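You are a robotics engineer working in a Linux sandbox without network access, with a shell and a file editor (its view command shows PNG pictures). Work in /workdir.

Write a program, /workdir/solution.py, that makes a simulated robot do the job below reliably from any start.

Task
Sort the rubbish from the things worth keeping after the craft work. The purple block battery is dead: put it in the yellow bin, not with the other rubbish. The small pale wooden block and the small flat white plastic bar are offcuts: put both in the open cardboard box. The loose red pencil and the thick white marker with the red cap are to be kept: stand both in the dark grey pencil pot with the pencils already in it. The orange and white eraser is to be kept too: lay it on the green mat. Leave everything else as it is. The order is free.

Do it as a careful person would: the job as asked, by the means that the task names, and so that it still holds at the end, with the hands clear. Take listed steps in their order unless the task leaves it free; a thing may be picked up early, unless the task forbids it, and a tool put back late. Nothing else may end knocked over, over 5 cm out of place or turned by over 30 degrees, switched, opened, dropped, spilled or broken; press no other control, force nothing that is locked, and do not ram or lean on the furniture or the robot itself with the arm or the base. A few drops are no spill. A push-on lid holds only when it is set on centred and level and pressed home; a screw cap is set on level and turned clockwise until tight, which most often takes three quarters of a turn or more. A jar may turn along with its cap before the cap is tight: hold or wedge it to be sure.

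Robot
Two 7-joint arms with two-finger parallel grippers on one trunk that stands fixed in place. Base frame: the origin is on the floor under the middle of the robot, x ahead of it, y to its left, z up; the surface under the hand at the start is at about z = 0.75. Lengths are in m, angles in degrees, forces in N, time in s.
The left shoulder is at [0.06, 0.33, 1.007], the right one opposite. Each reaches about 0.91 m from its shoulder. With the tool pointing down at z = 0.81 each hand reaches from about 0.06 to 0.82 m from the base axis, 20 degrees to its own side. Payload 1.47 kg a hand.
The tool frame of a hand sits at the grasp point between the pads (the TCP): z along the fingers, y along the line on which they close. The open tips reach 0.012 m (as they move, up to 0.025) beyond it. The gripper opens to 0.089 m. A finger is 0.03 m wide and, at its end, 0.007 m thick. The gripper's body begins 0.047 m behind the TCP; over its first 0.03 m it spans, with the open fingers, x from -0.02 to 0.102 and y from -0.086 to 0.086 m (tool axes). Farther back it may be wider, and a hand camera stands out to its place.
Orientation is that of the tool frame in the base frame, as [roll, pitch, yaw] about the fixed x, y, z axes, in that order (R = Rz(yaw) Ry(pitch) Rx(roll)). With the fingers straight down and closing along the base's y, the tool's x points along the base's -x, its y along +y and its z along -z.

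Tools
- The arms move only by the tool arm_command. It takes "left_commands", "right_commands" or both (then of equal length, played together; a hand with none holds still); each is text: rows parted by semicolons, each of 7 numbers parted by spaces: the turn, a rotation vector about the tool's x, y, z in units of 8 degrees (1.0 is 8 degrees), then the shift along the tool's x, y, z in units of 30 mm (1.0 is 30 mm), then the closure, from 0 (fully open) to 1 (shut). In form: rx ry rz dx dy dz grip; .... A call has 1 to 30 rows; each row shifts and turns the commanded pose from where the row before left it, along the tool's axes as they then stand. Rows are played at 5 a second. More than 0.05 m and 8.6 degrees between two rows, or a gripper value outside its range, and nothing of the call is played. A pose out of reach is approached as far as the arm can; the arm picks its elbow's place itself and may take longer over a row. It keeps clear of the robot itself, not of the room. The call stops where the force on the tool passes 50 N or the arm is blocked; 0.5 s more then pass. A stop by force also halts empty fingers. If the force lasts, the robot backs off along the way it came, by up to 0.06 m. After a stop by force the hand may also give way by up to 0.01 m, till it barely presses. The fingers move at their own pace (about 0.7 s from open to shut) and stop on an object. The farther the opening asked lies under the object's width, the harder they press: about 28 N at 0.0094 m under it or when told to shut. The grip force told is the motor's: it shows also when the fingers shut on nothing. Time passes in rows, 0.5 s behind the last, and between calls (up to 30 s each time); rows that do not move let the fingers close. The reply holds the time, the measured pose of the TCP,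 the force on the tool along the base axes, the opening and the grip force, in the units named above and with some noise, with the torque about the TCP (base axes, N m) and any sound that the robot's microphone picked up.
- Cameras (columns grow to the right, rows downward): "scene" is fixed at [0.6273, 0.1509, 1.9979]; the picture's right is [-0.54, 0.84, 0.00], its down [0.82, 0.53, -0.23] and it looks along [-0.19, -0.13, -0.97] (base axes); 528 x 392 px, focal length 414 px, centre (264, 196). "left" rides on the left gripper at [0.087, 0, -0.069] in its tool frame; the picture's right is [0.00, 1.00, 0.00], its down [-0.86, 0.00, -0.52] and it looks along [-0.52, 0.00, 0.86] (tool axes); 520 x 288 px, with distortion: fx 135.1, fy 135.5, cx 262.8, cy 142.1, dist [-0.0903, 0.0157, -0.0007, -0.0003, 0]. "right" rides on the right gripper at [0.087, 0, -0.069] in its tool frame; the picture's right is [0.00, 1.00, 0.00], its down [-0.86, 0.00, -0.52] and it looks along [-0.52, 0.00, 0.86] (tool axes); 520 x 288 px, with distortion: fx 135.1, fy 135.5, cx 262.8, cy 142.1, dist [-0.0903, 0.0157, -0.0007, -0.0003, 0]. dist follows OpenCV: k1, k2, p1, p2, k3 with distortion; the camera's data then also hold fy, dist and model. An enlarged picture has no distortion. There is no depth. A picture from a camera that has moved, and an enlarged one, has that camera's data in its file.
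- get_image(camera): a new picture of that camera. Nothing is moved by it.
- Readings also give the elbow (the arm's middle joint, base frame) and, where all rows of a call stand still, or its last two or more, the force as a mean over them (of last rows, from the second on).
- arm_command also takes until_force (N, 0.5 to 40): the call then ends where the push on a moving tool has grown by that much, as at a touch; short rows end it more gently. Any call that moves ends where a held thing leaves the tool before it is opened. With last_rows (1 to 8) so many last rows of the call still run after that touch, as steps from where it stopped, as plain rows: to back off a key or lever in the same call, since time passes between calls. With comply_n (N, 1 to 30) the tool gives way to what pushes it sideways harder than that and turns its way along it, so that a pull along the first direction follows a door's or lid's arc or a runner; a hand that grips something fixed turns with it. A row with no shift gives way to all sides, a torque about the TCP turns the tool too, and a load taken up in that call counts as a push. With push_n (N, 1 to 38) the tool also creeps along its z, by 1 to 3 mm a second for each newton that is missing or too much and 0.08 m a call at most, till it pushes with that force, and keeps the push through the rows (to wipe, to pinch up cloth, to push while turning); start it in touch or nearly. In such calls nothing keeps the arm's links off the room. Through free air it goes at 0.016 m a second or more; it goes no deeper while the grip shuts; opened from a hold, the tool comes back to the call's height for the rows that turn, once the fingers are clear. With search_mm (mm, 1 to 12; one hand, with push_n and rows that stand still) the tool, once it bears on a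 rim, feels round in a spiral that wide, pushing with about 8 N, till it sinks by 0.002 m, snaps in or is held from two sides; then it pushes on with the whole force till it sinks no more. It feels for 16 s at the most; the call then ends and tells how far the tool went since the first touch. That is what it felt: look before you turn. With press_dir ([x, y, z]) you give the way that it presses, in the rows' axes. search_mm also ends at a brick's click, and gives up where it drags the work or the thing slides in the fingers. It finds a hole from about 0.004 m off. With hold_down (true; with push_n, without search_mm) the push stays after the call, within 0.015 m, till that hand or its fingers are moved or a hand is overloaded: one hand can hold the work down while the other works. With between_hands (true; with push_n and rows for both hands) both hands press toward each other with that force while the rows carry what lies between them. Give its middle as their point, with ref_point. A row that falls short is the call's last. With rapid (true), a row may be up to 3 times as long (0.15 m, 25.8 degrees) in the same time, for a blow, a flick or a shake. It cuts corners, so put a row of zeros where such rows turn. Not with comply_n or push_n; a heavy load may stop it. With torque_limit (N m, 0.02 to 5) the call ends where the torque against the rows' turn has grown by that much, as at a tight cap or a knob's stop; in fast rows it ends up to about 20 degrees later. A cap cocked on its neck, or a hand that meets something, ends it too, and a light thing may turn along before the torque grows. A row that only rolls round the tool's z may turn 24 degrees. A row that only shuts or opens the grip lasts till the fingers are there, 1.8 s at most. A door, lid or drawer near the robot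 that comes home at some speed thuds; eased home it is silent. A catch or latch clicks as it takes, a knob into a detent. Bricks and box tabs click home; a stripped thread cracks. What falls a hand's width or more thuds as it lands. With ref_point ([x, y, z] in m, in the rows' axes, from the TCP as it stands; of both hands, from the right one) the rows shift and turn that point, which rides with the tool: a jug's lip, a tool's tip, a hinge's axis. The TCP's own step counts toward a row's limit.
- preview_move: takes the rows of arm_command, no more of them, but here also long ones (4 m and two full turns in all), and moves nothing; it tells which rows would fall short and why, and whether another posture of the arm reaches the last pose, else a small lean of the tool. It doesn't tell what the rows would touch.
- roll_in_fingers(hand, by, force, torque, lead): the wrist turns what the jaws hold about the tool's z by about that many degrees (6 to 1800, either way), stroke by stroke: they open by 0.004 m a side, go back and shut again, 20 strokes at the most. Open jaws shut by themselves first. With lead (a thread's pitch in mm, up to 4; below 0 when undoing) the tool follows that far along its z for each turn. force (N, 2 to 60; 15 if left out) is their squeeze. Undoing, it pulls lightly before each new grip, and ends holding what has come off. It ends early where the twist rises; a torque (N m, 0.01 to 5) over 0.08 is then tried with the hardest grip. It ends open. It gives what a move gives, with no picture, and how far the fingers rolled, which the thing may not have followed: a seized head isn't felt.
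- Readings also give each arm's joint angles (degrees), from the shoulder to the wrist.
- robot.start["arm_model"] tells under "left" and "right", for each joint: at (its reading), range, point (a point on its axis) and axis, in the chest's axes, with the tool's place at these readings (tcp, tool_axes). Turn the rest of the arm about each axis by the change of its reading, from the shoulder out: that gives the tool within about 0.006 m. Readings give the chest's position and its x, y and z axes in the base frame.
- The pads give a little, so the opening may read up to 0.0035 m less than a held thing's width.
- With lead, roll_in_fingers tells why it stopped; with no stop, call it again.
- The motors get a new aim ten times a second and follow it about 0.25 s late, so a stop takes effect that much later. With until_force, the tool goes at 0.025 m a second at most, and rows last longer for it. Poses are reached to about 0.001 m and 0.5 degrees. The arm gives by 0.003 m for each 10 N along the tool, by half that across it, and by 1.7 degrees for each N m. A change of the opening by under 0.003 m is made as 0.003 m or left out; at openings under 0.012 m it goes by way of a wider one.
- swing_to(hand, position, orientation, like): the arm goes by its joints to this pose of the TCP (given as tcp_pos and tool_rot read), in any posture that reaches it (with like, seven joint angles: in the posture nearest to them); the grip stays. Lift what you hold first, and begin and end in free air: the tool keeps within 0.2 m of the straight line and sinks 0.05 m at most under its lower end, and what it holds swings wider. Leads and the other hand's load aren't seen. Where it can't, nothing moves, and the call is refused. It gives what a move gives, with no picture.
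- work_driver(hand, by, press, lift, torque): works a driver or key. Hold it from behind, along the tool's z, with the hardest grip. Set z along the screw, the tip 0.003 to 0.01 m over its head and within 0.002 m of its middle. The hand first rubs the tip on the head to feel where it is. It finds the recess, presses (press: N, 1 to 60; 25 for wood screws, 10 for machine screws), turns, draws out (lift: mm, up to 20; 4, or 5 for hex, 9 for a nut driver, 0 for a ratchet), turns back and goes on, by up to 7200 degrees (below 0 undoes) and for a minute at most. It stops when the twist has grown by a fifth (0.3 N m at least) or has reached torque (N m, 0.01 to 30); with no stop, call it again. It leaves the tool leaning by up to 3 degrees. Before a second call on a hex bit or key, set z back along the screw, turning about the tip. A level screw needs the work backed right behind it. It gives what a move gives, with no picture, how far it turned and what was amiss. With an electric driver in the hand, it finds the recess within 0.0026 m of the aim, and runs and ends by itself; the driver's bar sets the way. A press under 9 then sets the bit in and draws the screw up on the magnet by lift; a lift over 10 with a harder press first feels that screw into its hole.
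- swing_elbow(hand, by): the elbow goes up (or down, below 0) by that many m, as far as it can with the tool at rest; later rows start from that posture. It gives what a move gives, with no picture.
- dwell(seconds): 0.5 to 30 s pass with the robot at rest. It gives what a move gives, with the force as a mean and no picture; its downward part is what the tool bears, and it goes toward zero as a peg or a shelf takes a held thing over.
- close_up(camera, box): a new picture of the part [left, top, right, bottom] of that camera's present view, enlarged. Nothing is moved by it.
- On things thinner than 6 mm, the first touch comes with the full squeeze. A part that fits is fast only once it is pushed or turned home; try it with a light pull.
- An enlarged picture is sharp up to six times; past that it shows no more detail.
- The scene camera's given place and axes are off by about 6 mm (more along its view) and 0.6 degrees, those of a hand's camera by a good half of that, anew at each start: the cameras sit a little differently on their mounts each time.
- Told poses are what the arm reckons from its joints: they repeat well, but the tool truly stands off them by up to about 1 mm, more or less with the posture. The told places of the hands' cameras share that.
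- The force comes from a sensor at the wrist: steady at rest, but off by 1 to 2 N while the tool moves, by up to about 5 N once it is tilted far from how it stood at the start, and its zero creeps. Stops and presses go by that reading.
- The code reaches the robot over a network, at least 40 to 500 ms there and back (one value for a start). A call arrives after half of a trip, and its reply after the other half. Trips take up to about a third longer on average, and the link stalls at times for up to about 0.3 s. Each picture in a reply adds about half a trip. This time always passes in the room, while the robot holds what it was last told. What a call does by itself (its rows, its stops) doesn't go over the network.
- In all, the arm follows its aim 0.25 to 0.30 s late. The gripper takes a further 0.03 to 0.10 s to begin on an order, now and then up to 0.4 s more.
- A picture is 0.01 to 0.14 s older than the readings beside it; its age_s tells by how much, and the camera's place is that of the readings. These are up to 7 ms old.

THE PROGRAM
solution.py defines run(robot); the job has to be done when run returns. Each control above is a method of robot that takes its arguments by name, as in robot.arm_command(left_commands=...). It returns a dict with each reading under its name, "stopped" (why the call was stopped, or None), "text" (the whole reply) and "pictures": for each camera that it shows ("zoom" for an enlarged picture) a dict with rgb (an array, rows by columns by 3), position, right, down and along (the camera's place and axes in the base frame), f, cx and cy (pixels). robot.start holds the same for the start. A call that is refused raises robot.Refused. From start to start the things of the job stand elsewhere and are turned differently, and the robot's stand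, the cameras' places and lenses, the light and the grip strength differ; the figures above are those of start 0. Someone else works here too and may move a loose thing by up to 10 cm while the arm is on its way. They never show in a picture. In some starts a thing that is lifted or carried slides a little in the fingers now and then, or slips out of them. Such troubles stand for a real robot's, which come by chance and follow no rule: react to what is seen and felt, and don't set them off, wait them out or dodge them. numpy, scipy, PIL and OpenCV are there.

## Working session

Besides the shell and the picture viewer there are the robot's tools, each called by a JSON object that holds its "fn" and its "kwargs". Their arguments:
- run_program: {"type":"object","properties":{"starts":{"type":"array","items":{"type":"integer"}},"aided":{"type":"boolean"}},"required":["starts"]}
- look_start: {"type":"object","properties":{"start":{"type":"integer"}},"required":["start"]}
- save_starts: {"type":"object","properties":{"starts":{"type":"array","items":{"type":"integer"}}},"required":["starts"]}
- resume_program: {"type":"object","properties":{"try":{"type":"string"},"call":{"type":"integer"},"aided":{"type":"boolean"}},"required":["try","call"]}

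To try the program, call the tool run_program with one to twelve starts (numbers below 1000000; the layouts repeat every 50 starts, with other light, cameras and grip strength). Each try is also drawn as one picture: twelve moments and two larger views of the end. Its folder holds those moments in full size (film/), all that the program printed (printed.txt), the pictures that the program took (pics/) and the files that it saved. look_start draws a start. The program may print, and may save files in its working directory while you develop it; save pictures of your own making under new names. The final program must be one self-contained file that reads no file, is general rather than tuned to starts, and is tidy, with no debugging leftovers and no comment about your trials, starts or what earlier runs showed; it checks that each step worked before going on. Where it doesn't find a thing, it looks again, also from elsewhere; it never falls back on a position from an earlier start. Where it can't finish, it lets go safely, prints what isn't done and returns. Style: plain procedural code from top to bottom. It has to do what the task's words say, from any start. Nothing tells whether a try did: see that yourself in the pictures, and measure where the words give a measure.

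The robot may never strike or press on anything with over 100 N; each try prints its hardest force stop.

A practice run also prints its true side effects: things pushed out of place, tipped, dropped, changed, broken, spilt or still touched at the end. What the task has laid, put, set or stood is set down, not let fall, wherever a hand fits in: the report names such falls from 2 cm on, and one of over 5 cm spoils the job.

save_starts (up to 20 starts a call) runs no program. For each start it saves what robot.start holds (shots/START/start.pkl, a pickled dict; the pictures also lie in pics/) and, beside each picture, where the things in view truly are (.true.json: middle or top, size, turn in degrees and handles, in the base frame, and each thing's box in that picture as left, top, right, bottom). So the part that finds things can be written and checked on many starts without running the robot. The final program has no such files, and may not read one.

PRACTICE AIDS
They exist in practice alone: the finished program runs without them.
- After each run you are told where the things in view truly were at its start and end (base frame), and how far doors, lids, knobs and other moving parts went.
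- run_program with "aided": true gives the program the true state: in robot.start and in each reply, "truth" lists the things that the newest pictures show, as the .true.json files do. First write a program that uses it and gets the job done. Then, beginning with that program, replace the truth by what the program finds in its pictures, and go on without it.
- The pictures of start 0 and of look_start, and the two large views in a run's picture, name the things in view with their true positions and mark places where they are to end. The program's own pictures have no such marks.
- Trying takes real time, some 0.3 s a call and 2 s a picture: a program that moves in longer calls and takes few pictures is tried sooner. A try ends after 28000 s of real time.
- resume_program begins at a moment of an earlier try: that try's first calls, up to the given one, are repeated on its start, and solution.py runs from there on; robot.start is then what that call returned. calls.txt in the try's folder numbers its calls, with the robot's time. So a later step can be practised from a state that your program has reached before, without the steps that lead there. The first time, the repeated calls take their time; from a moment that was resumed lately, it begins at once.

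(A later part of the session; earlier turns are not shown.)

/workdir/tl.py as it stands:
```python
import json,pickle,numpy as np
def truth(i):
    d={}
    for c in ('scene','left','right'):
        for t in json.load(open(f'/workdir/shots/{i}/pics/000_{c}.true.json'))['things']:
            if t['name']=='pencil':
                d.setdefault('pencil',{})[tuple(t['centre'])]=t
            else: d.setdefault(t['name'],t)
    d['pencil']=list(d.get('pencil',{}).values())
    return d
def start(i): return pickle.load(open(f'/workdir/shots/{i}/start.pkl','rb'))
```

```bash
cd /workdir; python3 -c "
from tl import *
for i in range(8):
  t=truth(i); p=np.array(t['pencil pot']['centre'])
  print(i,p)
  for q in sorted(t['pencil'],key=lambda q:q['yaw']): print('   ',np.round(np.array(q['centre'])-[p[0],p[1],0.75],3),q['size'],q['yaw'],q['tilt'],q['foot_top_z'])
for i in range(40):
  s=start(i); c=s['pictures']['scene']
  print(i,c['position'],c['f'],c['rgb'].shape,s['left_tcp_pos'],s['right_tcp_pos'],s['left_tool_rot'],s['right_tool_rot'],s['pictures']['left']['f'],s['pictures']['left']['rgb'].shape)
"
cat > solution.py <<'E'
import numpy as np
def proj(c,p):
    d=np.array(p)-c['position']
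    return c['cx']+c['f']*d@c['right']/(d@c['along']), c['cy']+c['f']*d@c['down']/(d@c['along'])
def run(robot):
    print(robot.start.keys())
    c=robot.start['pictures']['scene']
    for t in robot.start['truth']:
        if t['name'] in ('pencil','craft mat'): continue
        u,v=proj(c,t['centre'])
        w=44 if t['size'][1]<0.1 else 70
        r=robot.close_up(camera='scene',box=[int(u-w),int(v-w*.75),int(u+w),int(v+w*.75)])
        print(t['name'],r['t'] if 't' in r else None,{k:(v if k!='rgb' else v.shape) for k,v in r['pictures']['zoom'].items()})
    print(r['text'])
    r=robot.close_up(camera='right',box=[200,50,380,190])
    print({k:(v if k!='rgb' else v.shape) for k,v in r['pictures']['zoom'].items()})
    r=robot.arm_command(left_commands='0 0 0 0 0 0 0; 0 0 0 0 0 0.5 0')
    print(r['text'], r.keys(), r['pictures'].keys())
    r=robot.preview_move(left_commands='0 0 0 0 0 5 0; 0 10 0 0 0 0.5 0; 0 0 0 0 0 30 0')
    print(r['text'], r.keys())
E
```

```text
0 [0.53  0.1   0.797]
    [-0.013 -0.003  0.07 ] [0.15, 0.008, 0.007] -132.0 119 [0.754, 0.887]
    [-0.004 -0.018  0.078] [0.168, 0.008, 0.007] -76.0 116 [0.753, 0.902]
    [ 0.015 -0.012  0.08 ] [0.172, 0.008, 0.007] -13.0 117 [0.753, 0.906]
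    [0.02  0.002 0.08 ] [0.172, 0.008, 0.007] 38.0 114 [0.753, 0.906]
    [0.005 0.015 0.075] [0.16, 0.008, 0.007] 107.0 119 [0.754, 0.896]
    [-0.012  0.017  0.081] [0.175, 0.008, 0.007] 153.0 111 [0.753, 0.909]
1 [0.48  0.1   0.797]
    [-0.013 -0.003  0.07 ] [0.15, 0.008, 0.007] -132.0 119 [0.754, 0.887]
    [-0.004 -0.018  0.078] [0.168, 0.008, 0.007] -76.0 116 [0.753, 0.902]
    [ 0.015 -0.012  0.08 ] [0.172, 0.008, 0.007] -13.0 117 [0.753, 0.906]
    [0.02  0.002 0.08 ] [0.172, 0.008, 0.007] 38.0 114 [0.753, 0.906]
    [0.005 0.015 0.075] [0.16, 0.008, 0.007] 107.0 119 [0.754, 0.896]
    [-0.012  0.017  0.081] [0.175, 0.008, 0.007] 153.0 111 [0.753, 0.909]
2 [0.53  0.1   0.797]
    [-0.004 -0.018  0.078] [0.168, 0.008, 0.007] -76.0 116 [0.753, 0.902]
    [ 0.015 -0.012  0.08 ] [0.172, 0.008, 0.007] -13.0 117 [0.753, 0.906]
    [0.02  0.002 0.08 ] [0.172, 0.008, 0.007] 38.0 114 [0.753, 0.906]
    [0.005 0.015 0.075] [0.16, 0.008, 0.007] 107.0 119 [0.754, 0.896]
    [-0.012  0.017  0.081] [0.175, 0.008, 0.007] 153.0 111 [0.753, 0.909]
3 [0.53  0.05  0.797]
    [-0.013 -0.003  0.07 ] [0.15, 0.008, 0.007] -132.0 119 [0.754, 0.887]
    [-0.004 -0.018  0.078] [0.168, 0.008, 0.007] -76.0 116 [0.753, 0.902]
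    [ 0.015 -0.012  0.08 ] [0.172, 0.008, 0.007] -13.0 117 [0.753, 0.906]
    [0.02  0.002 0.08 ] [0.172, 0.008, 0.007] 38.0 114 [0.753, 0.906]
    [0.005 0.015 0.075] [0.16, 0.008, 0.007] 107.0 119 [0.754, 0.896]
    [-0.012  0.017  0.081] [0.175, 0.008, 0.007] 153.0 111 [0.753, 0.909]
4 [0.58  0.05  0.797]
    [-0.013 -0.003  0.07 ] [0.15, 0.008, 0.007] -132.0 119 [0.754, 0.887]
    [-0.004 -0.018  0.078] [0.168, 0.008, 0.007] -76.0 116 [0.753, 0.902]
    [ 0.015 -0.012  0.08 ] [0.172, 0.008, 0.007] -13.0 117 [0.753, 0.906]
    [0.02  0.002 0.08 ] [0.172, 0.008, 0.007] 38.0 114 [0.753, 0.906]
    [0.005 0.015 0.075] [0.16, 0.008, 0.007] 107.0 119 [0.754, 0.896]
    [-0.012  0.017  0.081] [0.175, 0.008, 0.007] 153.0 111 [0.753, 0.909]
5 [0.53  0.1   0.797]
    [-0.013 -0.003  0.07 ] [0.15, 0.008, 0.007] -132.0 119 [0.754, 0.887]
    [-0.004 -0.018  0.078] [0.168, 0.008, 0.007] -76.0 116 [0.753, 0.902]
    [ 0.015 -0.012  0.08 ] [0.172, 0.008, 0.007] -13.0 117 [0.753, 0.906]
    [0.02  0.002 0.08 ] [0.172, 0.008, 0.007] 38.0 114 [0.753, 0.906]
    [0.005 0.015 0.075] [0.16, 0.008, 0.007] 107.0 119 [0.754, 0.896]
    [-0.012  0.017  0.081] [0.175, 0.008, 0.007] 153.0 111 [0.753, 0.909]
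6 [0.53  0.1   0.797]
    [-0.013 -0.003  0.07 ] [0.15, 0.008, 0.007] -132.0 119 [0.754, 0.887]
    [-0.004 -0.018  0.078] [0.168, 0.008, 0.007] -76.0 116 [0.753, 0.902]
    [ 0.015 -0.012  0.08 ] [0.172, 0.008, 0.007] -13.0 117 [0.753, 0.906]
    [0.02  0.002 0.08 ] [0.172, 0.008, 0.007] 38.0 114 [0.753, 0.906]
    [0.005 0.015 0.075] [0.16, 0.008, 0.007] 107.0 119 [0.754, 0.896]
    [-0.012  0.017  0.081] [0.175, 0.008, 0.007] 153.0 111 [0.753, 0.909]
7 [0.58  0.05  0.797]
    [-0.013 -0.003  0.07 ] [0.15, 0.008, 0.007] -132.0 119 [0.754, 0.887]
    [-0.004 -0.018  0.078] [0.168, 0.008, 0.007] -76.0 116 [0.753, 0.902]
    [ 0.015 -0.012  0.08 ] [0.172, 0.008, 0.007] -13.0 117 [0.753, 0.906]
    [0.02  0.002 0.08 ] [0.172, 0.008, 0.007] 38.0 114 [0.753, 0.906]
    [0.005 0.015 0.075] [0.16, 0.008, 0.007] 107.0 119 [0.754, 0.896]
    [-0.012  0.017  0.081] [0.175, 0.008, 0.007] 153.0 111 [0.753, 0.909]
0 [0.6273 0.1509 1.9979] 414.1 (392, 528, 3) [0.3373, 0.1992, 1.1434] [0.367, -0.1367, 1.1321] [179.8, 0.0, 179.9] [-180.0, 0.0, -180.0] 135.1 (288, 520, 3)
1 [0.6186 0.286  2.0892] 415.3 (392, 528, 3) [0.337, 0.1994, 1.1985] [0.3855, -0.07, 1.1709] [179.9, 0.1, 180.0] [180.0, 0.0, 179.9] 135.1 (288, 520, 3)
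2 [0.5234 0.1005 2.06  ] 269.4 (392, 528, 3) [0.3606, 0.1531, 1.1787] [0.3582, -0.1581, 1.1896] [-179.9, 0.1, -180.0] [180.0, 0.0, -180.0] 135.1 (288, 520, 3)
3 [ 0.7742 -0.2735  1.9988] 352.8 (392, 528, 3) [0.3552, 0.1644, 1.1852] [0.3637, -0.1455, 1.1996] [-179.8, 0.0, 179.8] [180.0, 0.1, -180.0] 135.1 (288, 520, 3)
4 [ 0.8197 -0.1925  1.9759] 351.6 (392, 528, 3) [0.3676, 0.1354, 1.115] [0.3646, -0.1423, 1.1417] [-180.0, 0.0, -180.0] [-180.0, 0.0, 180.0] 135.1 (288, 520, 3)
5 [ 0.7134 -0.32    1.9093] 334.6 (392, 528, 3) [0.3448, 0.1861, 1.1043] [0.361, -0.1517, 1.1374] [179.9, 0.0, 179.9] [-180.0, 0.0, -180.0] 135.1 (288, 520, 3)
6 [0.8062 0.2187 2.057 ] 445.1 (392, 528, 3) [0.3608, 0.1523, 1.1395] [0.3748, -0.1131, 1.1839] [179.9, 0.0, -179.9] [-180.0, 0.0, -180.0] 135.1 (288, 520, 3)
7 [0.6908 0.2063 1.9373] 459.4 (392, 528, 3) [0.3697, 0.1305, 1.1806] [0.3454, -0.1847, 1.159] [-180.0, 0.1, -180.0] [180.0, 0.0, 179.9] 135.1 (288, 520, 3)
8 [0.6032 0.097  2.0724] 423.7 (392, 528, 3) [0.3299, 0.2107, 1.1682] [0.376, -0.1098, 1.1957] [-180.0, 0.0, -180.0] [180.0, 0.0, 180.0] 135.1 (288, 520, 3)
9 [0.4872 0.3515 1.9951] 339.8 (392, 528, 3) [0.3566, 0.1615, 1.1416] [0.3559, -0.1624, 1.1711] [180.0, 0.0, -180.0] [180.0, 0.0, -180.0] 135.1 (288, 520, 3)
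10 [ 0.9048 -0.0853  2.0567] 353.6 (392, 528, 3) [0.3447, 0.1861, 1.1241] [0.3742, -0.1165, 1.2045] [179.9, 0.0, -179.9] [180.0, 0.0, 179.9] 135.1 (288, 520, 3)
11 [0.6509 0.027  2.1326] 395.4 (392, 528, 3) [0.3372, 0.1985, 1.1888] [0.3764, -0.1058, 1.2087] [-179.9, 0.0, 179.9] [-180.0, 0.0, 180.0] 135.1 (288, 520, 3)
12 [0.555  0.0986 1.9908] 440.7 (392, 528, 3) [0.3634, 0.1438, 1.1889] [0.3616, -0.1506, 1.1733] [180.0, 0.0, 179.8] [179.8, 0.0, 179.9] 135.1 (288, 520, 3)
13 [ 0.7761 -0.1052  2.0066] 324.9 (392, 528, 3) [0.3517, 0.1723, 1.1522] [0.3757, -0.1121, 1.156] [179.9, 0.1, 179.8] [-180.0, 0.0, 179.9] 135.1 (288, 520, 3)
14 [ 0.8327 -0.3545  1.964 ] 361.7 (392, 528, 3) [0.3651, 0.1411, 1.1905] [0.3614, -0.1507, 1.1106] [179.9, -0.1, 180.0] [-180.0, 0.0, 180.0] 135.1 (288, 520, 3)
15 [ 0.8146 -0.0701  1.966 ] 344.0 (392, 528, 3) [0.326, 0.2156, 1.1855] [0.3815, -0.0875, 1.1724] [179.9, 0.1, 179.9] [180.0, 0.0, 180.0] 135.1 (288, 520, 3)
16 [0.6615 0.2188 2.0966] 413.3 (392, 528, 3) [0.3592, 0.1575, 1.1133] [0.3694, -0.1303, 1.1284] [180.0, 0.2, 179.9] [180.0, 0.0, 179.8] 135.1 (288, 520, 3)
17 [0.6157 0.0578 1.9861] 344.9 (392, 528, 3) [0.3752, 0.1126, 1.1583] [0.3434, -0.1876, 1.123] [180.0, 0.0, 180.0] [-179.9, 0.0, -180.0] 135.1 (288, 520, 3)
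18 [0.5995 0.2999 2.0262] 390.2 (392, 528, 3) [0.3109, 0.2377, 1.1937] [0.3805, -0.0935, 1.1217] [179.9, 0.0, 179.9] [-180.0, 0.0, -179.9] 135.1 (288, 520, 3)
19 [ 0.7859 -0.1349  2.0594] 374.0 (392, 528, 3) [0.3701, 0.1282, 1.1035] [0.3608, -0.1528, 1.1774] [180.0, 0.0, 180.0] [-180.0, 0.0, 180.0] 135.1 (288, 520, 3)
20 [0.4464 0.1917 2.098 ] 430.6 (392, 528, 3) [0.326, 0.2166, 1.1477] [0.3732, -0.1184, 1.1789] [180.0, 0.1, 179.8] [180.0, 0.0, 180.0] 135.1 (288, 520, 3)
21 [0.1903 0.1247 1.9895] 387.6 (392, 528, 3) [0.328, 0.2136, 1.1874] [0.3815, -0.0879, 1.1617] [180.0, 0.0, -180.0] [180.0, 0.0, 180.0] 135.1 (288, 520, 3)
22 [0.8307 0.1693 2.0008] 412.2 (392, 528, 3) [0.3685, 0.1321, 1.175] [0.3559, -0.1632, 1.1425] [180.0, 0.0, 179.9] [-180.0, 0.0, -180.0] 135.1 (288, 520, 3)
23 [ 0.792  -0.0935  2.0154] 343.3 (392, 528, 3) [0.3593, 0.1551, 1.1018] [0.3617, -0.1495, 1.1077] [180.0, 0.0, 179.9] [180.0, 0.0, -180.0] 135.1 (288, 520, 3)
24 [ 0.7736 -0.4235  2.0116] 356.7 (392, 528, 3) [0.3788, 0.1002, 1.1559] [0.3833, -0.2593, 1.1185] [-180.0, 0.0, -180.0] [-180.0, 0.0, 179.8] 135.1 (288, 520, 3)
25 [0.6965 0.154  1.9906] 376.9 (392, 528, 3) [0.3648, 0.1424, 1.1466] [0.3485, -0.1795, 1.1177] [-180.0, 0.0, 179.9] [179.9, 0.0, 179.9] 135.1 (288, 520, 3)
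26 [0.7006 0.3132 2.0528] 440.7 (392, 528, 3) [0.3554, 0.1636, 1.1582] [0.3655, -0.1404, 1.143] [180.0, 0.0, 179.9] [180.0, 0.0, -180.0] 135.1 (288, 520, 3)
27 [ 0.2122 -0.0551  1.9194] 358.0 (392, 528, 3) [0.4061, 0.2225, 1.1014] [0.3647, -0.1428, 1.1304] [-180.0, -0.1, -180.0] [180.0, 0.0, 179.9] 135.1 (288, 520, 3)
28 [ 0.8393 -0.1173  2.0193] 332.3 (392, 528, 3) [0.3423, 0.1897, 1.1716] [0.362, -0.1489, 1.2104] [-179.8, -0.1, -179.9] [-179.9, 0.0, 180.0] 135.1 (288, 520, 3)
29 [0.7161 0.3029 2.0061] 453.1 (392, 528, 3) [0.3265, 0.2167, 1.1588] [0.381, -0.0902, 1.2023] [-179.9, 0.0, -180.0] [180.0, 0.2, -179.9] 135.1 (288, 520, 3)
30 [0.8735 0.0215 2.0699] 363.5 (392, 528, 3) [0.3739, 0.1173, 1.1371] [0.3535, -0.1678, 1.2052] [-179.9, 0.1, -180.0] [180.0, 0.0, 180.0] 135.1 (288, 520, 3)
31 [ 0.8959 -0.0747  2.0423] 401.1 (392, 528, 3) [0.3571, 0.1598, 1.171] [0.3738, -0.1154, 1.1897] [179.9, 0.1, 179.8] [-180.0, 0.0, 180.0] 135.1 (288, 520, 3)
32 [ 0.6503 -0.2506  2.0377] 363.0 (392, 528, 3) [0.3798, 0.096, 1.1234] [0.4168, -0.2673, 1.1422] [-180.0, 0.0, 180.0] [180.0, -0.1, -180.0] 135.1 (288, 520, 3)
33 [ 0.793  -0.0199  1.9601] 344.7 (392, 528, 3) [0.3714, 0.1246, 1.1493] [0.3561, -0.1626, 1.1391] [180.0, 0.1, -180.0] [180.0, 0.0, -180.0] 135.1 (288, 520, 3)
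34 [ 0.8042 -0.0372  1.9522] 313.0 (392, 528, 3) [0.3462, 0.3071, 1.1078] [0.3857, -0.067, 1.1071] [-179.9, 0.0, -180.0] [-180.0, 0.0, -180.0] 135.1 (288, 520, 3)
35 [0.7713 0.1138 2.1071] 378.0 (392, 528, 3) [0.3622, 0.1487, 1.1447] [0.3798, -0.0964, 1.1803] [179.9, -0.2, 180.0] [-179.9, 0.0, 180.0] 135.1 (288, 520, 3)
36 [0.7075 0.2002 2.0642] 456.4 (392, 528, 3) [0.3735, 0.1162, 1.152] [0.3639, -0.1437, 1.2064] [180.0, -0.1, -179.9] [-180.0, 0.0, -180.0] 135.1 (288, 520, 3)
37 [0.5301 0.0554 2.0182] 450.8 (392, 528, 3) [0.3518, 0.1714, 1.1481] [0.374, -0.1152, 1.1639] [-179.9, -0.1, -180.0] [-180.0, 0.0, 180.0] 135.1 (288, 520, 3)
38 [0.7687 0.2914 1.9839] 412.1 (392, 528, 3) [0.3737, 0.1186, 1.1423] [0.3581, -0.1589, 1.1385] [-180.0, -0.1, 180.0] [-180.0, 0.0, -180.0] 135.1 (288, 520, 3)
39 [0.7178 0.5793 1.9726] 497.0 (392, 528, 3) [0.3184, 0.2285, 1.154] [0.3871, -0.0616, 1.1831] [-180.0, -0.1, -180.0] [179.9, 0.1, 179.9] 135.1 (288, 520, 3)
```

{"fn": "run_program", "kwargs": {"starts": [0], "aided": true}}

```text
start 0: the program ran to its end; ended at 3 s after 12 calls; force stops 0; side effects: none; picture: runs/003_start0/film.png
truly, at the start (base frame, m): block battery middle [0.459, 0.0, 0.774], turned 153.0 degrees; used battery bin middle [0.366, -0.356, 0.812], turned -122.0 degrees; beech block middle [0.3, -0.09, 0.754], turned 48.0 degrees; open cardboard box middle [0.412, 0.487, 0.82], turned -88.0 degrees; acrylic bar middle [0.65, 0.25, 0.755], turned -90.0 degrees; eraser middle [0.392, -0.019, 0.756], turned -90.0 degrees; craft mat middle [0.816, 0.05, 0.751], turned -90.0 degrees; blunt pencil middle [0.38, 0.158, 0.753], turned 147.0 degrees; pencil pot middle [0.53, 0.1, 0.797], turned -90.0 degrees; marker pen middle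 [0.517, -0.114, 0.759], turned 123.0 degrees; pencil middle [0.518, 0.117, 0.831], turned 153.0 degrees; pencil middle [0.517, 0.097, 0.82], turned -132.0 degrees; pencil middle [0.526, 0.082, 0.828], turned -76.0 degrees; pencil middle [0.535, 0.115, 0.825], turned 107.0 degrees; pencil middle [0.545, 0.088, 0.83], turned -13.0 degrees; pencil middle [0.55, 0.102, 0.83], turned 38.0 degrees
truly, at the end (base frame, m): block battery middle [0.459, 0.0, 0.774], turned 153.0 degrees; used battery bin middle [0.366, -0.356, 0.812], turned -122.0 degrees; beech block middle [0.3, -0.09, 0.754], turned 48.0 degrees; open cardboard box middle [0.412, 0.487, 0.82], turned -88.0 degrees; acrylic bar middle [0.65, 0.25, 0.755], turned -90.0 degrees; eraser middle [0.392, -0.019, 0.756], turned -90.0 degrees; craft mat middle [0.816, 0.05, 0.751], turned -90.0 degrees; blunt pencil middle [0.38, 0.158, 0.753], turned 147.0 degrees; pencil pot middle [0.53, 0.1, 0.797], turned -90.0 degrees; marker pen middle [0.517, -0.114, 0.759], turned 123.0 degrees; pencil middle [0.518, 0.117, 0.831], turned 153.0 degrees; pencil middle [0.517, 0.097, 0.82], turned -132.0 degrees; pencil middle [0.526, 0.082, 0.828], turned -76.0 degrees; pencil middle [0.535, 0.115, 0.825], turned 107.0 degrees; pencil middle [0.545, 0.088, 0.83], turned -13.0 degrees; pencil middle [0.55, 0.102, 0.83], turned 38.0 degrees
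979]), 'right': array([-0.5449,  0.8385,  0.    ]), 'down': array([ 0.8156,  0.53  , -0.232 ]), 'along': array([-0.1946, -0.1264, -0.9727]), 'f': 2459.2, 'cx': -9.2, 'cy': 23.8, 'age_s': 0.09, 'rgb': (392, 528, 3)}
pencil pot None {'position': array([0.6273, 0.1509, 1.9979]), 'right': array([-0.5449,  0.8385,  0.    ]), 'down': array([ 0.8156,  0.53  , -0.232 ]), 'along': array([-0.1946, -0.1264, -0.9727]), 'f': 2459.2, 'cx': 246.2, 'cy': -154.4, 'age_s': 0.079, 'rgb': (392, 528, 3)}
marker pen None {'position': array([0.6273, 0.1509, 1.9979]), 'right': array([-0.5449,  0.8385,  0.    ]), 'down': array([ 0.8156,  0.53  , -0.232 ]), 'along': array([-0.1946, -0.1264, -0.9727]), 'f': 2459.2, 'cx': 584.7, 'cy': 89.1, 'age_s': 0.088, 'rgb': (392, 528, 3)}
5.94 times; it has an f, cx and cy of its own
{'position': array([ 0.2806, -0.1364,  1.2016]), 'right': array([3.e-04, 1.e+00, 3.e-04]), 'down': array([ 8.558e-01, -4.000e-04,  5.174e-01]), 'along': array([ 0.5174,  0.    , -0.8558]), 'f': 253.9, 'cx': 200.2, 'cy': 191.4, 'age_s': 0.031, 'rgb': (289, 520, 3)}
t: 3.1
left_tcp_pos: [0.3371, 0.1992, 1.1281]
left_tool_rot: [179.8, 0.0, 179.9]
left_ft_force: [-0.1, 0.1, 0.1]
left_moment: [-0.02, -0.02, 0.01]
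left_width: 0.0888
left_finger_force: 0.1
left_joint angles: [74.2, -39.5, -30.2, 118.3, -18.9, 96.9, -132.5]
left_elbow: [0.0439, 0.483, 1.2621]
right_tcp_pos: [0.367, -0.1367, 1.1321]
right_tool_rot: [-180.0, 0.0, -180.0]
right_ft_force: [0.0, 0.1, 0.1]
right_moment: [-0.02, 0.01, 0.0]
right_width: 0.0888
right_finger_force: 0.1
right_joint angles: [57.9, -22.5, -19.5, 110.4, -7.3, 90.9, -140.3]
right_elbow: [0.04, -0.3958, 1.2968]
left joints allow a turn about the tool's z of: [100.0, -360.0]
chest position: [-0.0, 0.0001, 1.0069]
chest axes: [[1.0, 0.0, 0.0], [0.0, 1.0, 0.0], [0.0, 0.0, 1.0]] dict_keys(['stopped', 'text', 't', 'left_tcp_pos', 'left_tool_rot', 'left_ft_force', 'left_moment', 'left_width', 'left_finger_force', 'left_joint angles', 'left_elbow', 'right_tcp_pos', 'right_tool_rot', 'right_ft_force', 'right_moment', 'right_width', 'right_finger_force', 'right_joint angles', 'right_elbow', "left joints allow a turn about the tool's z of", 'chest position', 'chest axes', 'truth', 'pictures']) dict_keys([])
left hand would fall short: row 3 (row 3: the arm would meet the robot's body; short by 0.618 m and 0.0 degrees; another posture of the arm reaches the last pose) dict_keys(['stopped', 'text', 'left hand would fall short', 'truth', 'pictures'])
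```

```bash
cd /workdir; ls -R runs/003_start0 | head -60; cat runs/003_start0/calls.txt; python3 -c "
import cv2,glob,numpy as np
fs=sorted(glob.glob('runs/003_start0/pics/*.png')); fs=[f for f in fs if 'zoom' in f]
ims=[cv2.resize(cv2.imread(f),(528,392)) for f in fs]
while len(ims)%4: ims.append(ims[0]*0)
cv2.imwrite('pics/z.png',np.vstack([np.hstack(ims[i:i+4]) for i in range(0,len(ims),4)]))
"
```

```text
runs/003_start0:
calls.txt
film
film.png
pics
printed.txt
solution.py

runs/003_start0/film:
00_0s.png
01_0s.png
02_0s.png
03_0s.png
04_0s.png
05_0s.png
06_3s.png
07_3s.png
08_3s.png
09_3s.png
10_3s.png
11_3s.png

runs/003_start0/pics:
000_left.json
000_left.png
000_right.json
000_right.png
000_scene.json
000_scene.png
001_zoom.json
001_zoom.png
002_zoom.json
002_zoom.png
003_zoom.json
003_zoom.png
004_zoom.json
004_zoom.png
005_zoom.json
005_zoom.png
006_zoom.json
006_zoom.png
007_zoom.json
007_zoom.png
008_zoom.json
008_zoom.png
009_zoom.json
009_zoom.png
010_zoom.json
010_zoom.png
1 0.1 s close_up
2 0.3 s close_up
3 0.5 s close_up
4 0.7 s close_up
5 1.0 s close_up
6 1.2 s close_up
7 1.4 s close_up
8 1.6 s close_up
9 1.8 s close_up
10 2.0 s close_up
11 3.1 s arm_command
12 3.2 s preview_move
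```

View /workdir/pics/z.png

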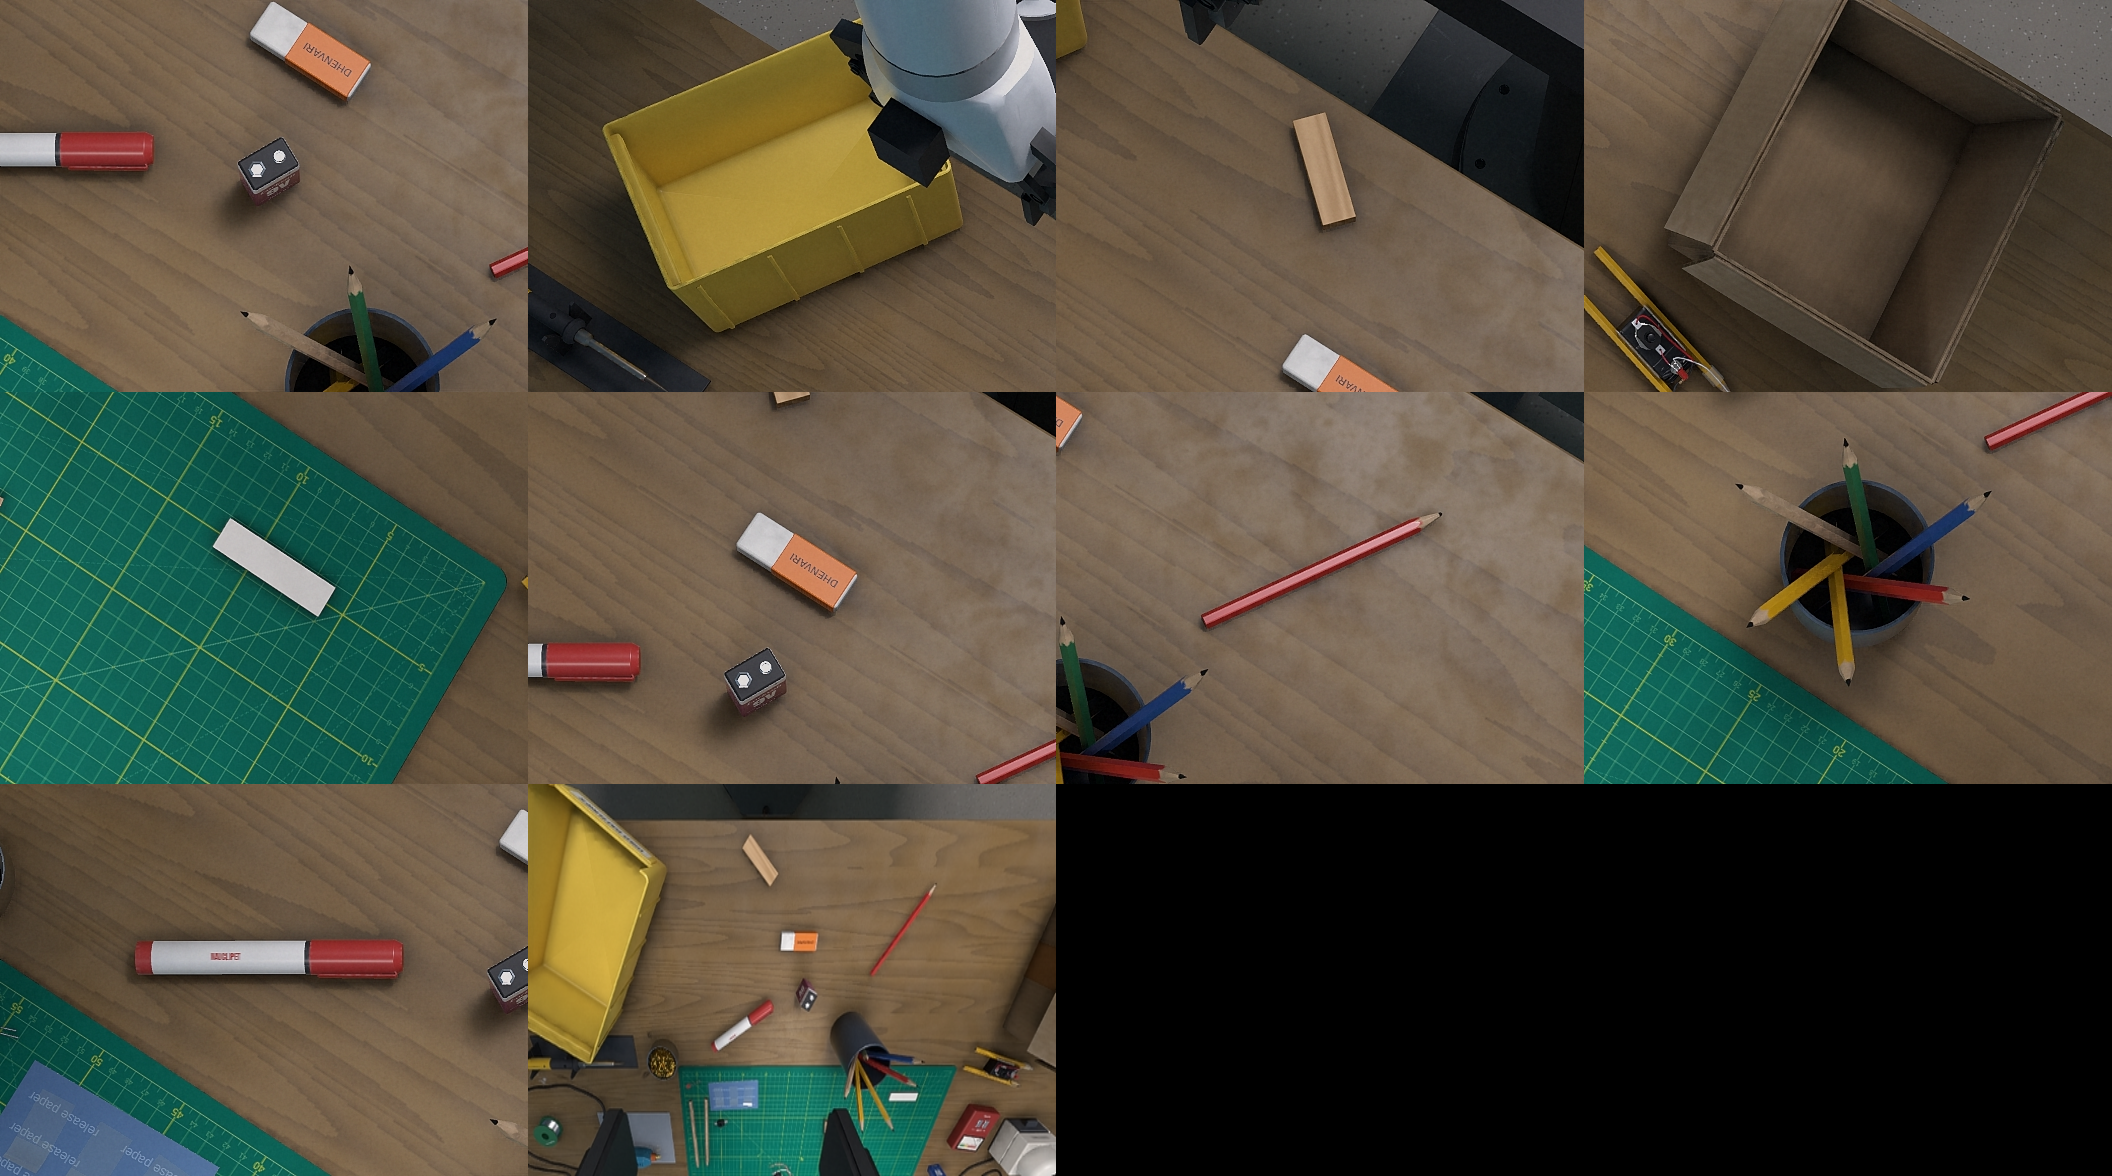

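View /workdir/runs/003_start0/film.png

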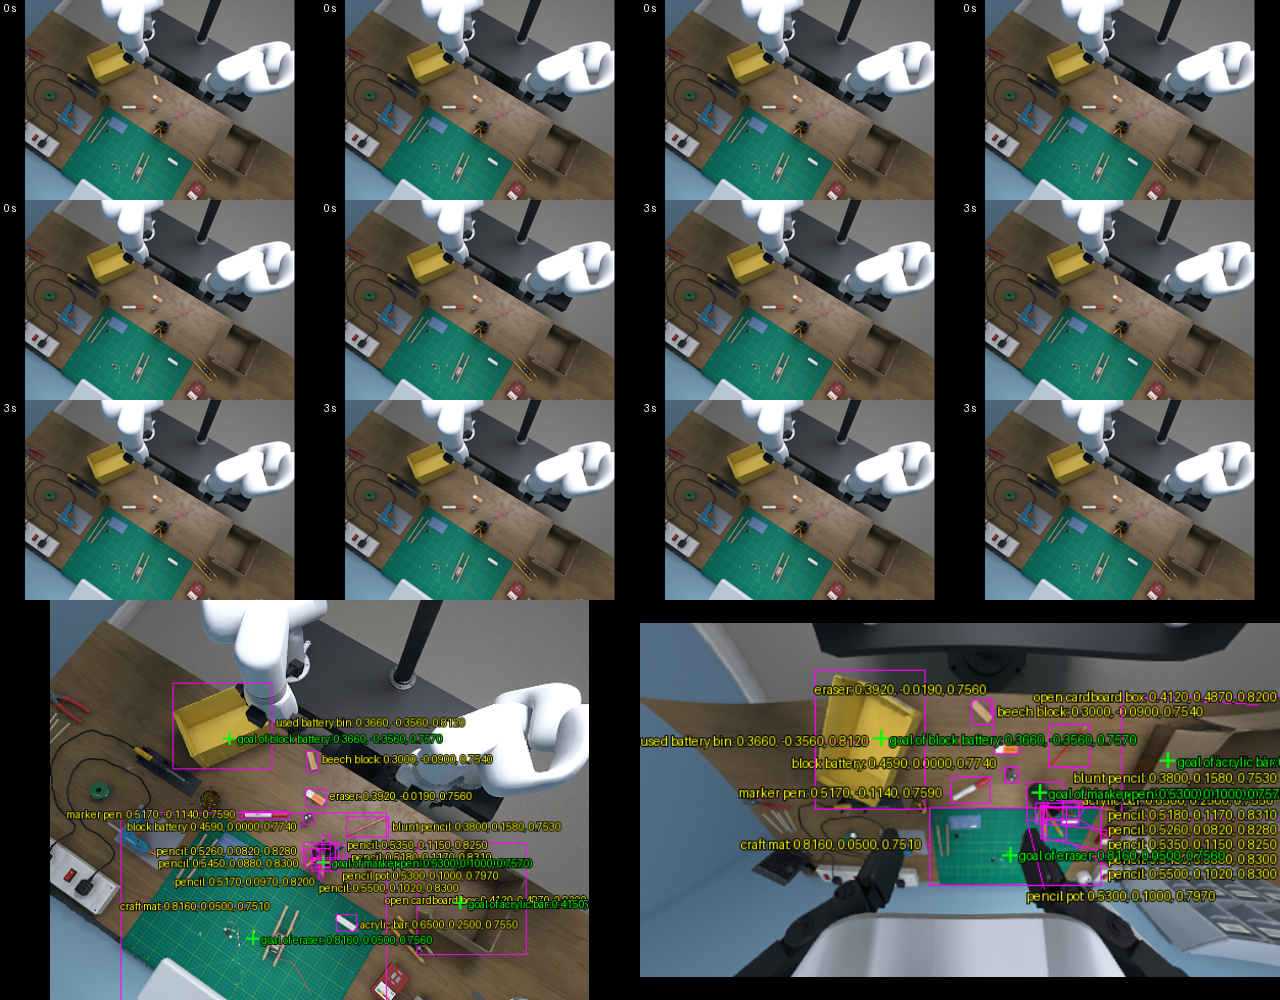

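```bash
cd /workdir; cat > potgeo.py <<'E'
from tl import *
from scipy.optimize import minimize
t=truth(0); p=np.array(t['pencil pot']['centre']); p[2]=0.75
P=[]
for q in sorted(t['pencil'],key=lambda q:q['yaw']):
    L=q['size'][0]; c=np.array(q['centre'])-p
    h=q['foot_top_z'][1]-q['foot_top_z'][0]
    th=np.arccos((h-0.0017)/L); y=np.radians(q['yaw'])
    d=np.array([np.sin(th)*np.cos(y),np.sin(th)*np.sin(y),np.cos(th)])
    a,b=c-d*L/2,c+d*L/2
    rim=a+d*(0.095-a[2])/d[2]
    print(q['yaw'],round(np.degrees(th),1),np.round(a*1e3,1),np.round(b*1e3,1),'rim',np.round(rim*1e3,1),round(np.hypot(*rim[:2])*1e3,1),round(np.hypot(*a[:2])*1e3,1))
    P.append((a,b))
pts=np.vstack([np.linspace(a,b,120) for a,b in P])
def clear(x,z0=0.004):
    a=np.array([x[0],x[1],0.004]); b=np.array([x[2],x[3],0.095]); d=(b-a)/np.linalg.norm(b-a)
    s=np.clip((pts-a)@d,z0-0.004,0.3); r=np.linalg.norm(pts-a-s[:,None]*d,axis=1).min()-0.0038
    return min(r,0.033-np.hypot(x[0],x[1]),0.033-np.hypot(x[2],x[3]))
if __name__=='__main__':
  rng=np.random.default_rng(0); res=[]
  for k in range(300):
    r=minimize(lambda x:-clear(x),rng.uniform(-.025,.025,4),method='Nelder-Mead',options=dict(xatol=1e-5,fatol=1e-6))
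    res.append((-r.fun,r.x))
  res.sort(key=lambda r:-r[0]); seen=[]
  for c,x in res:
    if any(np.abs(x-s).max()<0.008 for s in seen): continue
    seen.append(x); print(round(c*1e3,1),np.round(x*1e3,1),'tilt',round(np.degrees(np.arctan2(np.hypot(*(x[2:]-x[:2])),0.091)),1))
    if len(seen)>14: break
  g=np.arange(-0.03,0.0301,0.003)
  for x in g: print(' '.join('%3d'%round(max(-9,clear([x,y,x,y])*1e3)) for y in g))
E
python3 potgeo.py
```

```text
-132.0 28.9 [11.3 23.9  4.3] [-37.3 -29.9 135.6] rim [-22.2 -13.3  95. ] 25.9 26.5
-76.0 28.7 [-13.8  21.2   4.3] [  5.8 -57.2 151.6] rim [ -1.7 -27.   95. ] 27.1 25.3
-13.0 28.4 [-24.9  -2.8   4.3] [ 54.9 -21.2 155.6] rim [ 22.9 -13.8  95. ] 26.8 25.0
38.0 28.4 [-12.2 -23.2   4.3] [ 52.2  27.2 155.6] rim [26.4  7.  95. ] 27.3 26.2
107.0 28.7 [ 16.2 -21.8   4.8] [ -6.2  51.8 145.1] rim [ 1.8 25.5 95. ] 25.5 27.2
153.0 28.2 [24.8 -1.7  3.8] [-48.8  35.7 158.1] rim [-18.7  20.4  95. ] 27.7 24.8
8.6 [19.6 14.4 17.4 17.1] tilt 2.2
8.4 [-22.7   9.5 -24.5   1.3] tilt 5.3
8.1 [  4.4 -24.5   9.8 -22.9] tilt 3.5
7.6 [-20.8 -14.7 -13.9 -21.3] tilt 5.9
7.3 [ -0.3  25.7 -25.    5.9] tilt 19.2
7.1 [-24.6   8.1 -15.1   7. ] tilt 6.0
6.5 [ 22.9 -13.3  19.1  18.3] tilt 19.3
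6.4 [-24.2  11.  -12.1 -23.7] tilt 22.0
6.4 [-22.9 -13.4  14.  -22.7] tilt 22.7
6.2 [ 1.1 26.8 -8.3 25.5] tilt 6.0
6.1 [-4.3 26.6 16.8 21. ] tilt 13.5
6.1 [ 24.3 -11.6  26.6  -4.6] tilt 4.6
5.9 [-20.3 -17.7 -26.3   6.5] tilt 15.4
5.8 [20.9 13.4 -9.4 25.5] tilt 19.7
5.8 [-22.8  14.8 -24.2  12.5] tilt 1.7
 -9  -7  -5  -4  -2  -1   1   2   2   1   2   3   2   2   1  -1  -2  -4  -5  -7  -9
 -7  -5  -3  -2  -3  -1   1   3   0  -2   0   2   5   5   3   2   1  -1  -3  -5  -7
 -5  -3  -1   0  -2  -4  -2   0  -1  -4  -1   2   5   7   6   3   1  -2  -3  -3  -5
 -4  -1   1   2   0  -2  -4  -2  -2  -3   0   3   6   6   5   2  -1  -3  -2  -1  -4
 -2   1   2   2   3   1  -1  -3  -2  -2   0   3   4   3   3   1  -2  -3   0   1  -2
 -1   1  -1   0   2   3   1  -1  -3  -2   0   2   1   0   0  -1  -3  -3  -1   2  -1
  1   0  -3  -2   0   3   2  -1  -4  -3  -3  -1  -2  -3  -3  -3  -3  -2   0   2   1
  2   1  -1  -3  -2   0   0  -1  -3  -3  -3  -3  -3  -2  -1  -3  -2   1   2   4   2
  1   0   0  -2  -4  -3  -3  -4  -3  -2  -1  -3  -3  -1  -2  -3   0   2   4   3   2
 -2  -3  -3  -4  -3  -3  -1  -3  -2   1   2   0  -2  -3  -3  -1   1   2   1   0  -1
 -3  -2  -1  -1   0  -3  -3  -3  -1   2   4   2   0  -2  -3  -1   0  -1  -2  -2  -3
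  0   1   2   2   1  -1  -3  -3  -1   2   2   2  -1  -3  -2  -4  -3  -4  -3  -2  -1
  2   4   4   5   3   1  -2  -4  -1   1   0  -1  -2  -3  -4  -3  -4  -2   0   1   2
  2   5   4   3   2   0  -2  -2  -3  -2  -3  -3  -3  -2  -1   0  -1  -4  -2   0   2
  1   3   1   0  -1  -2  -3  -3  -3  -3  -1  -2  -3   0   2   3   1  -1  -3  -1   1
 -1   2  -1  -3  -4  -3  -3  -1  -1  -3  -2  -3  -1   1   4   5   3   1   0   1  -1
 -2   1  -1  -2  -1  -2  -3   0   1  -1  -3  -3   0   3   5   7   5   4   3   1  -2
 -4  -1   1   1   1  -2  -2   0   2  -1  -4  -3  -1   1   3   6   5   3   1  -1  -4
 -5  -3  -1   1   0  -3  -2   1   1  -2  -3  -2  -3  -1   2   4   3   1  -1  -3  -5
 -7  -5  -3  -1  -1  -3  -1   2   1  -1  -1   0  -3  -3   0   2   1  -1  -3  -5  -7
 -9  -7  -5  -4  -2  -3   0   2   2   2   2   2  -1  -3  -2  -1  -2  -4  -5  -7  -9
```

```bash
cd /workdir; python3 - <<'E'
from tl import *
obs={4:[(348.8,274.4),(354.4,312),(514.4,241.6)],10:[(303.2,245.6),(305.6,278.4),(452.8,233.6)],11:[(272,316.8),(272,352),(426.4,328)]}
for k in range(3):
    A=np.zeros((3,3));b=np.zeros(3)
    for i,o in obs.items():
        c=start(i)['pictures']['scene']; sh=np.array(truth(i)['pencil pot']['centre'])-[0.53,0.1,0.797]
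        d=c['along']+c['right']*(o[k][0]-c['cx'])/c['f']+c['down']*(o[k][1]-c['cy'])/c['f']; d/=np.linalg.norm(d)
        M=np.eye(3)-np.outer(d,d); A+=M;b+=M@(c['position']-sh)
    print(np.linalg.solve(A,b))
E
cat > mlib.py <<'E'
import numpy as np
from scipy.spatial.transform import Rotation as Rot
S={}
def note(r):
    if 'left_tcp_pos' in r: S['r']=r
    return r
def pose(h):
    r=S['r']; return np.array(r[h+'_tcp_pos']), Rot.from_euler('xyz',r[h+'_tool_rot'],degrees=True).as_matrix()
def tool(yaw=0,tilt=0):
    return Rot.from_euler('z',yaw,degrees=True).as_matrix()@np.diag([-1.,1,-1])@Rot.from_euler('y',tilt,degrees=True).as_matrix()
def rows(p,R,way,g,step=0.04,turn=8):
    out=[]
    for q,Q in way:
        rv=Rot.from_matrix(R.T@Q).as_rotvec(degrees=True); d=np.array(q)-p
        n=max(1,int(np.ceil(max(np.linalg.norm(d)/step,np.linalg.norm(rv)/turn))))
        for k in range(n):
            out.append(' '.join('%.5f'%v for v in [*(rv/n/8),*(R.T@d/n/0.03),g]))
            R=R@Rot.from_rotvec(rv/n,degrees=True).as_matrix()
        p=np.array(q)
    return out
def move(robot,h,way,g=None,step=0.04,turn=8,**kw):
    if g is None: g=S.get(h+'g',0)
    S[h+'g']=g
    p,R=pose(h); rs=rows(p,R,way,g,step,turn)
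    for i in range(0,len(rs),30):
        r=note(robot.arm_command(**{h+'_commands':';'.join(rs[i:i+30])},**kw))
        if r['stopped']: break
    p,R=pose(h)
    print(h,'t',r['t'],'at',p,'err',np.round((p-way[-1][0])*1e3,1),round(np.degrees(Rot.from_matrix(R.T@way[-1][1]).magnitude()),2),'w',r[h+'_width'],r[h+'_finger_force'],'F',r[h+'_ft_force'],'q',r[h+'_joint angles'],r['stopped'] or '', [k for k in r if not k.startswith(('left_','right_','chest','left joints','right joints')) and k not in ('t','text','stopped','truth','pictures')])
    return r
def grip(robot,h,g):
    S[h+'g']=g
    r=note(robot.arm_command(**{h+'_commands':'0 0 0 0 0 0 %.4f'%g}))
    print(h,'grip',g,r[h+'_width'],r[h+'_finger_force'],r[h+'_ft_force'])
    return r
E
cat mlib.py > solution.py; cat >> solution.py <<'E'
def run(robot):
    note(robot.start)
    move(robot,'left',[([0.36,0.30,1.05],tool(0))])
    move(robot,'right',[([0.31,0.02,0.9],tool(0))])
    for g in (0,0.3,0.5,0.6,0.7,0.8,0.9,1):
        grip(robot,'right',g)
        move(robot,'right',[([0.31,0.02,0.785],tool(0))])
        r=move(robot,'right',[([0.31,0.02,0.75],tool(0))],step=0.002,until_force=4)
        if g==0: print(r['text'])
        r=note(robot.dwell(seconds=0.5)); print('  dwell',r['right_tcp_pos'],r['right_ft_force'])
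        move(robot,'right',[([0.31,0.02,0.79],tool(0))])
    grip(robot,'right',0.8)
    move(robot,'right',[([0.36,-0.1,1.0],tool(0))])
    move(robot,'left',[([0.36,0.17,1.02],tool(-90,-45))])
    robot.close_up(camera='left',box=[130,0,390,200])
    move(robot,'right',[([0.36,-0.1,1.0],tool(90))])
    robot.close_up(camera='left',box=[130,0,390,200])
    grip(robot,'right',0.0)
    robot.close_up(camera='left',box=[130,0,390,200])
    robot.get_image(camera='left')
    robot.get_image(camera='scene')
E
```

```text
[0.82411398 0.00398318 1.326037  ]
[0.89276081 0.00585705 1.30365578]
[0.82413557 0.31647011 1.32088956]
```

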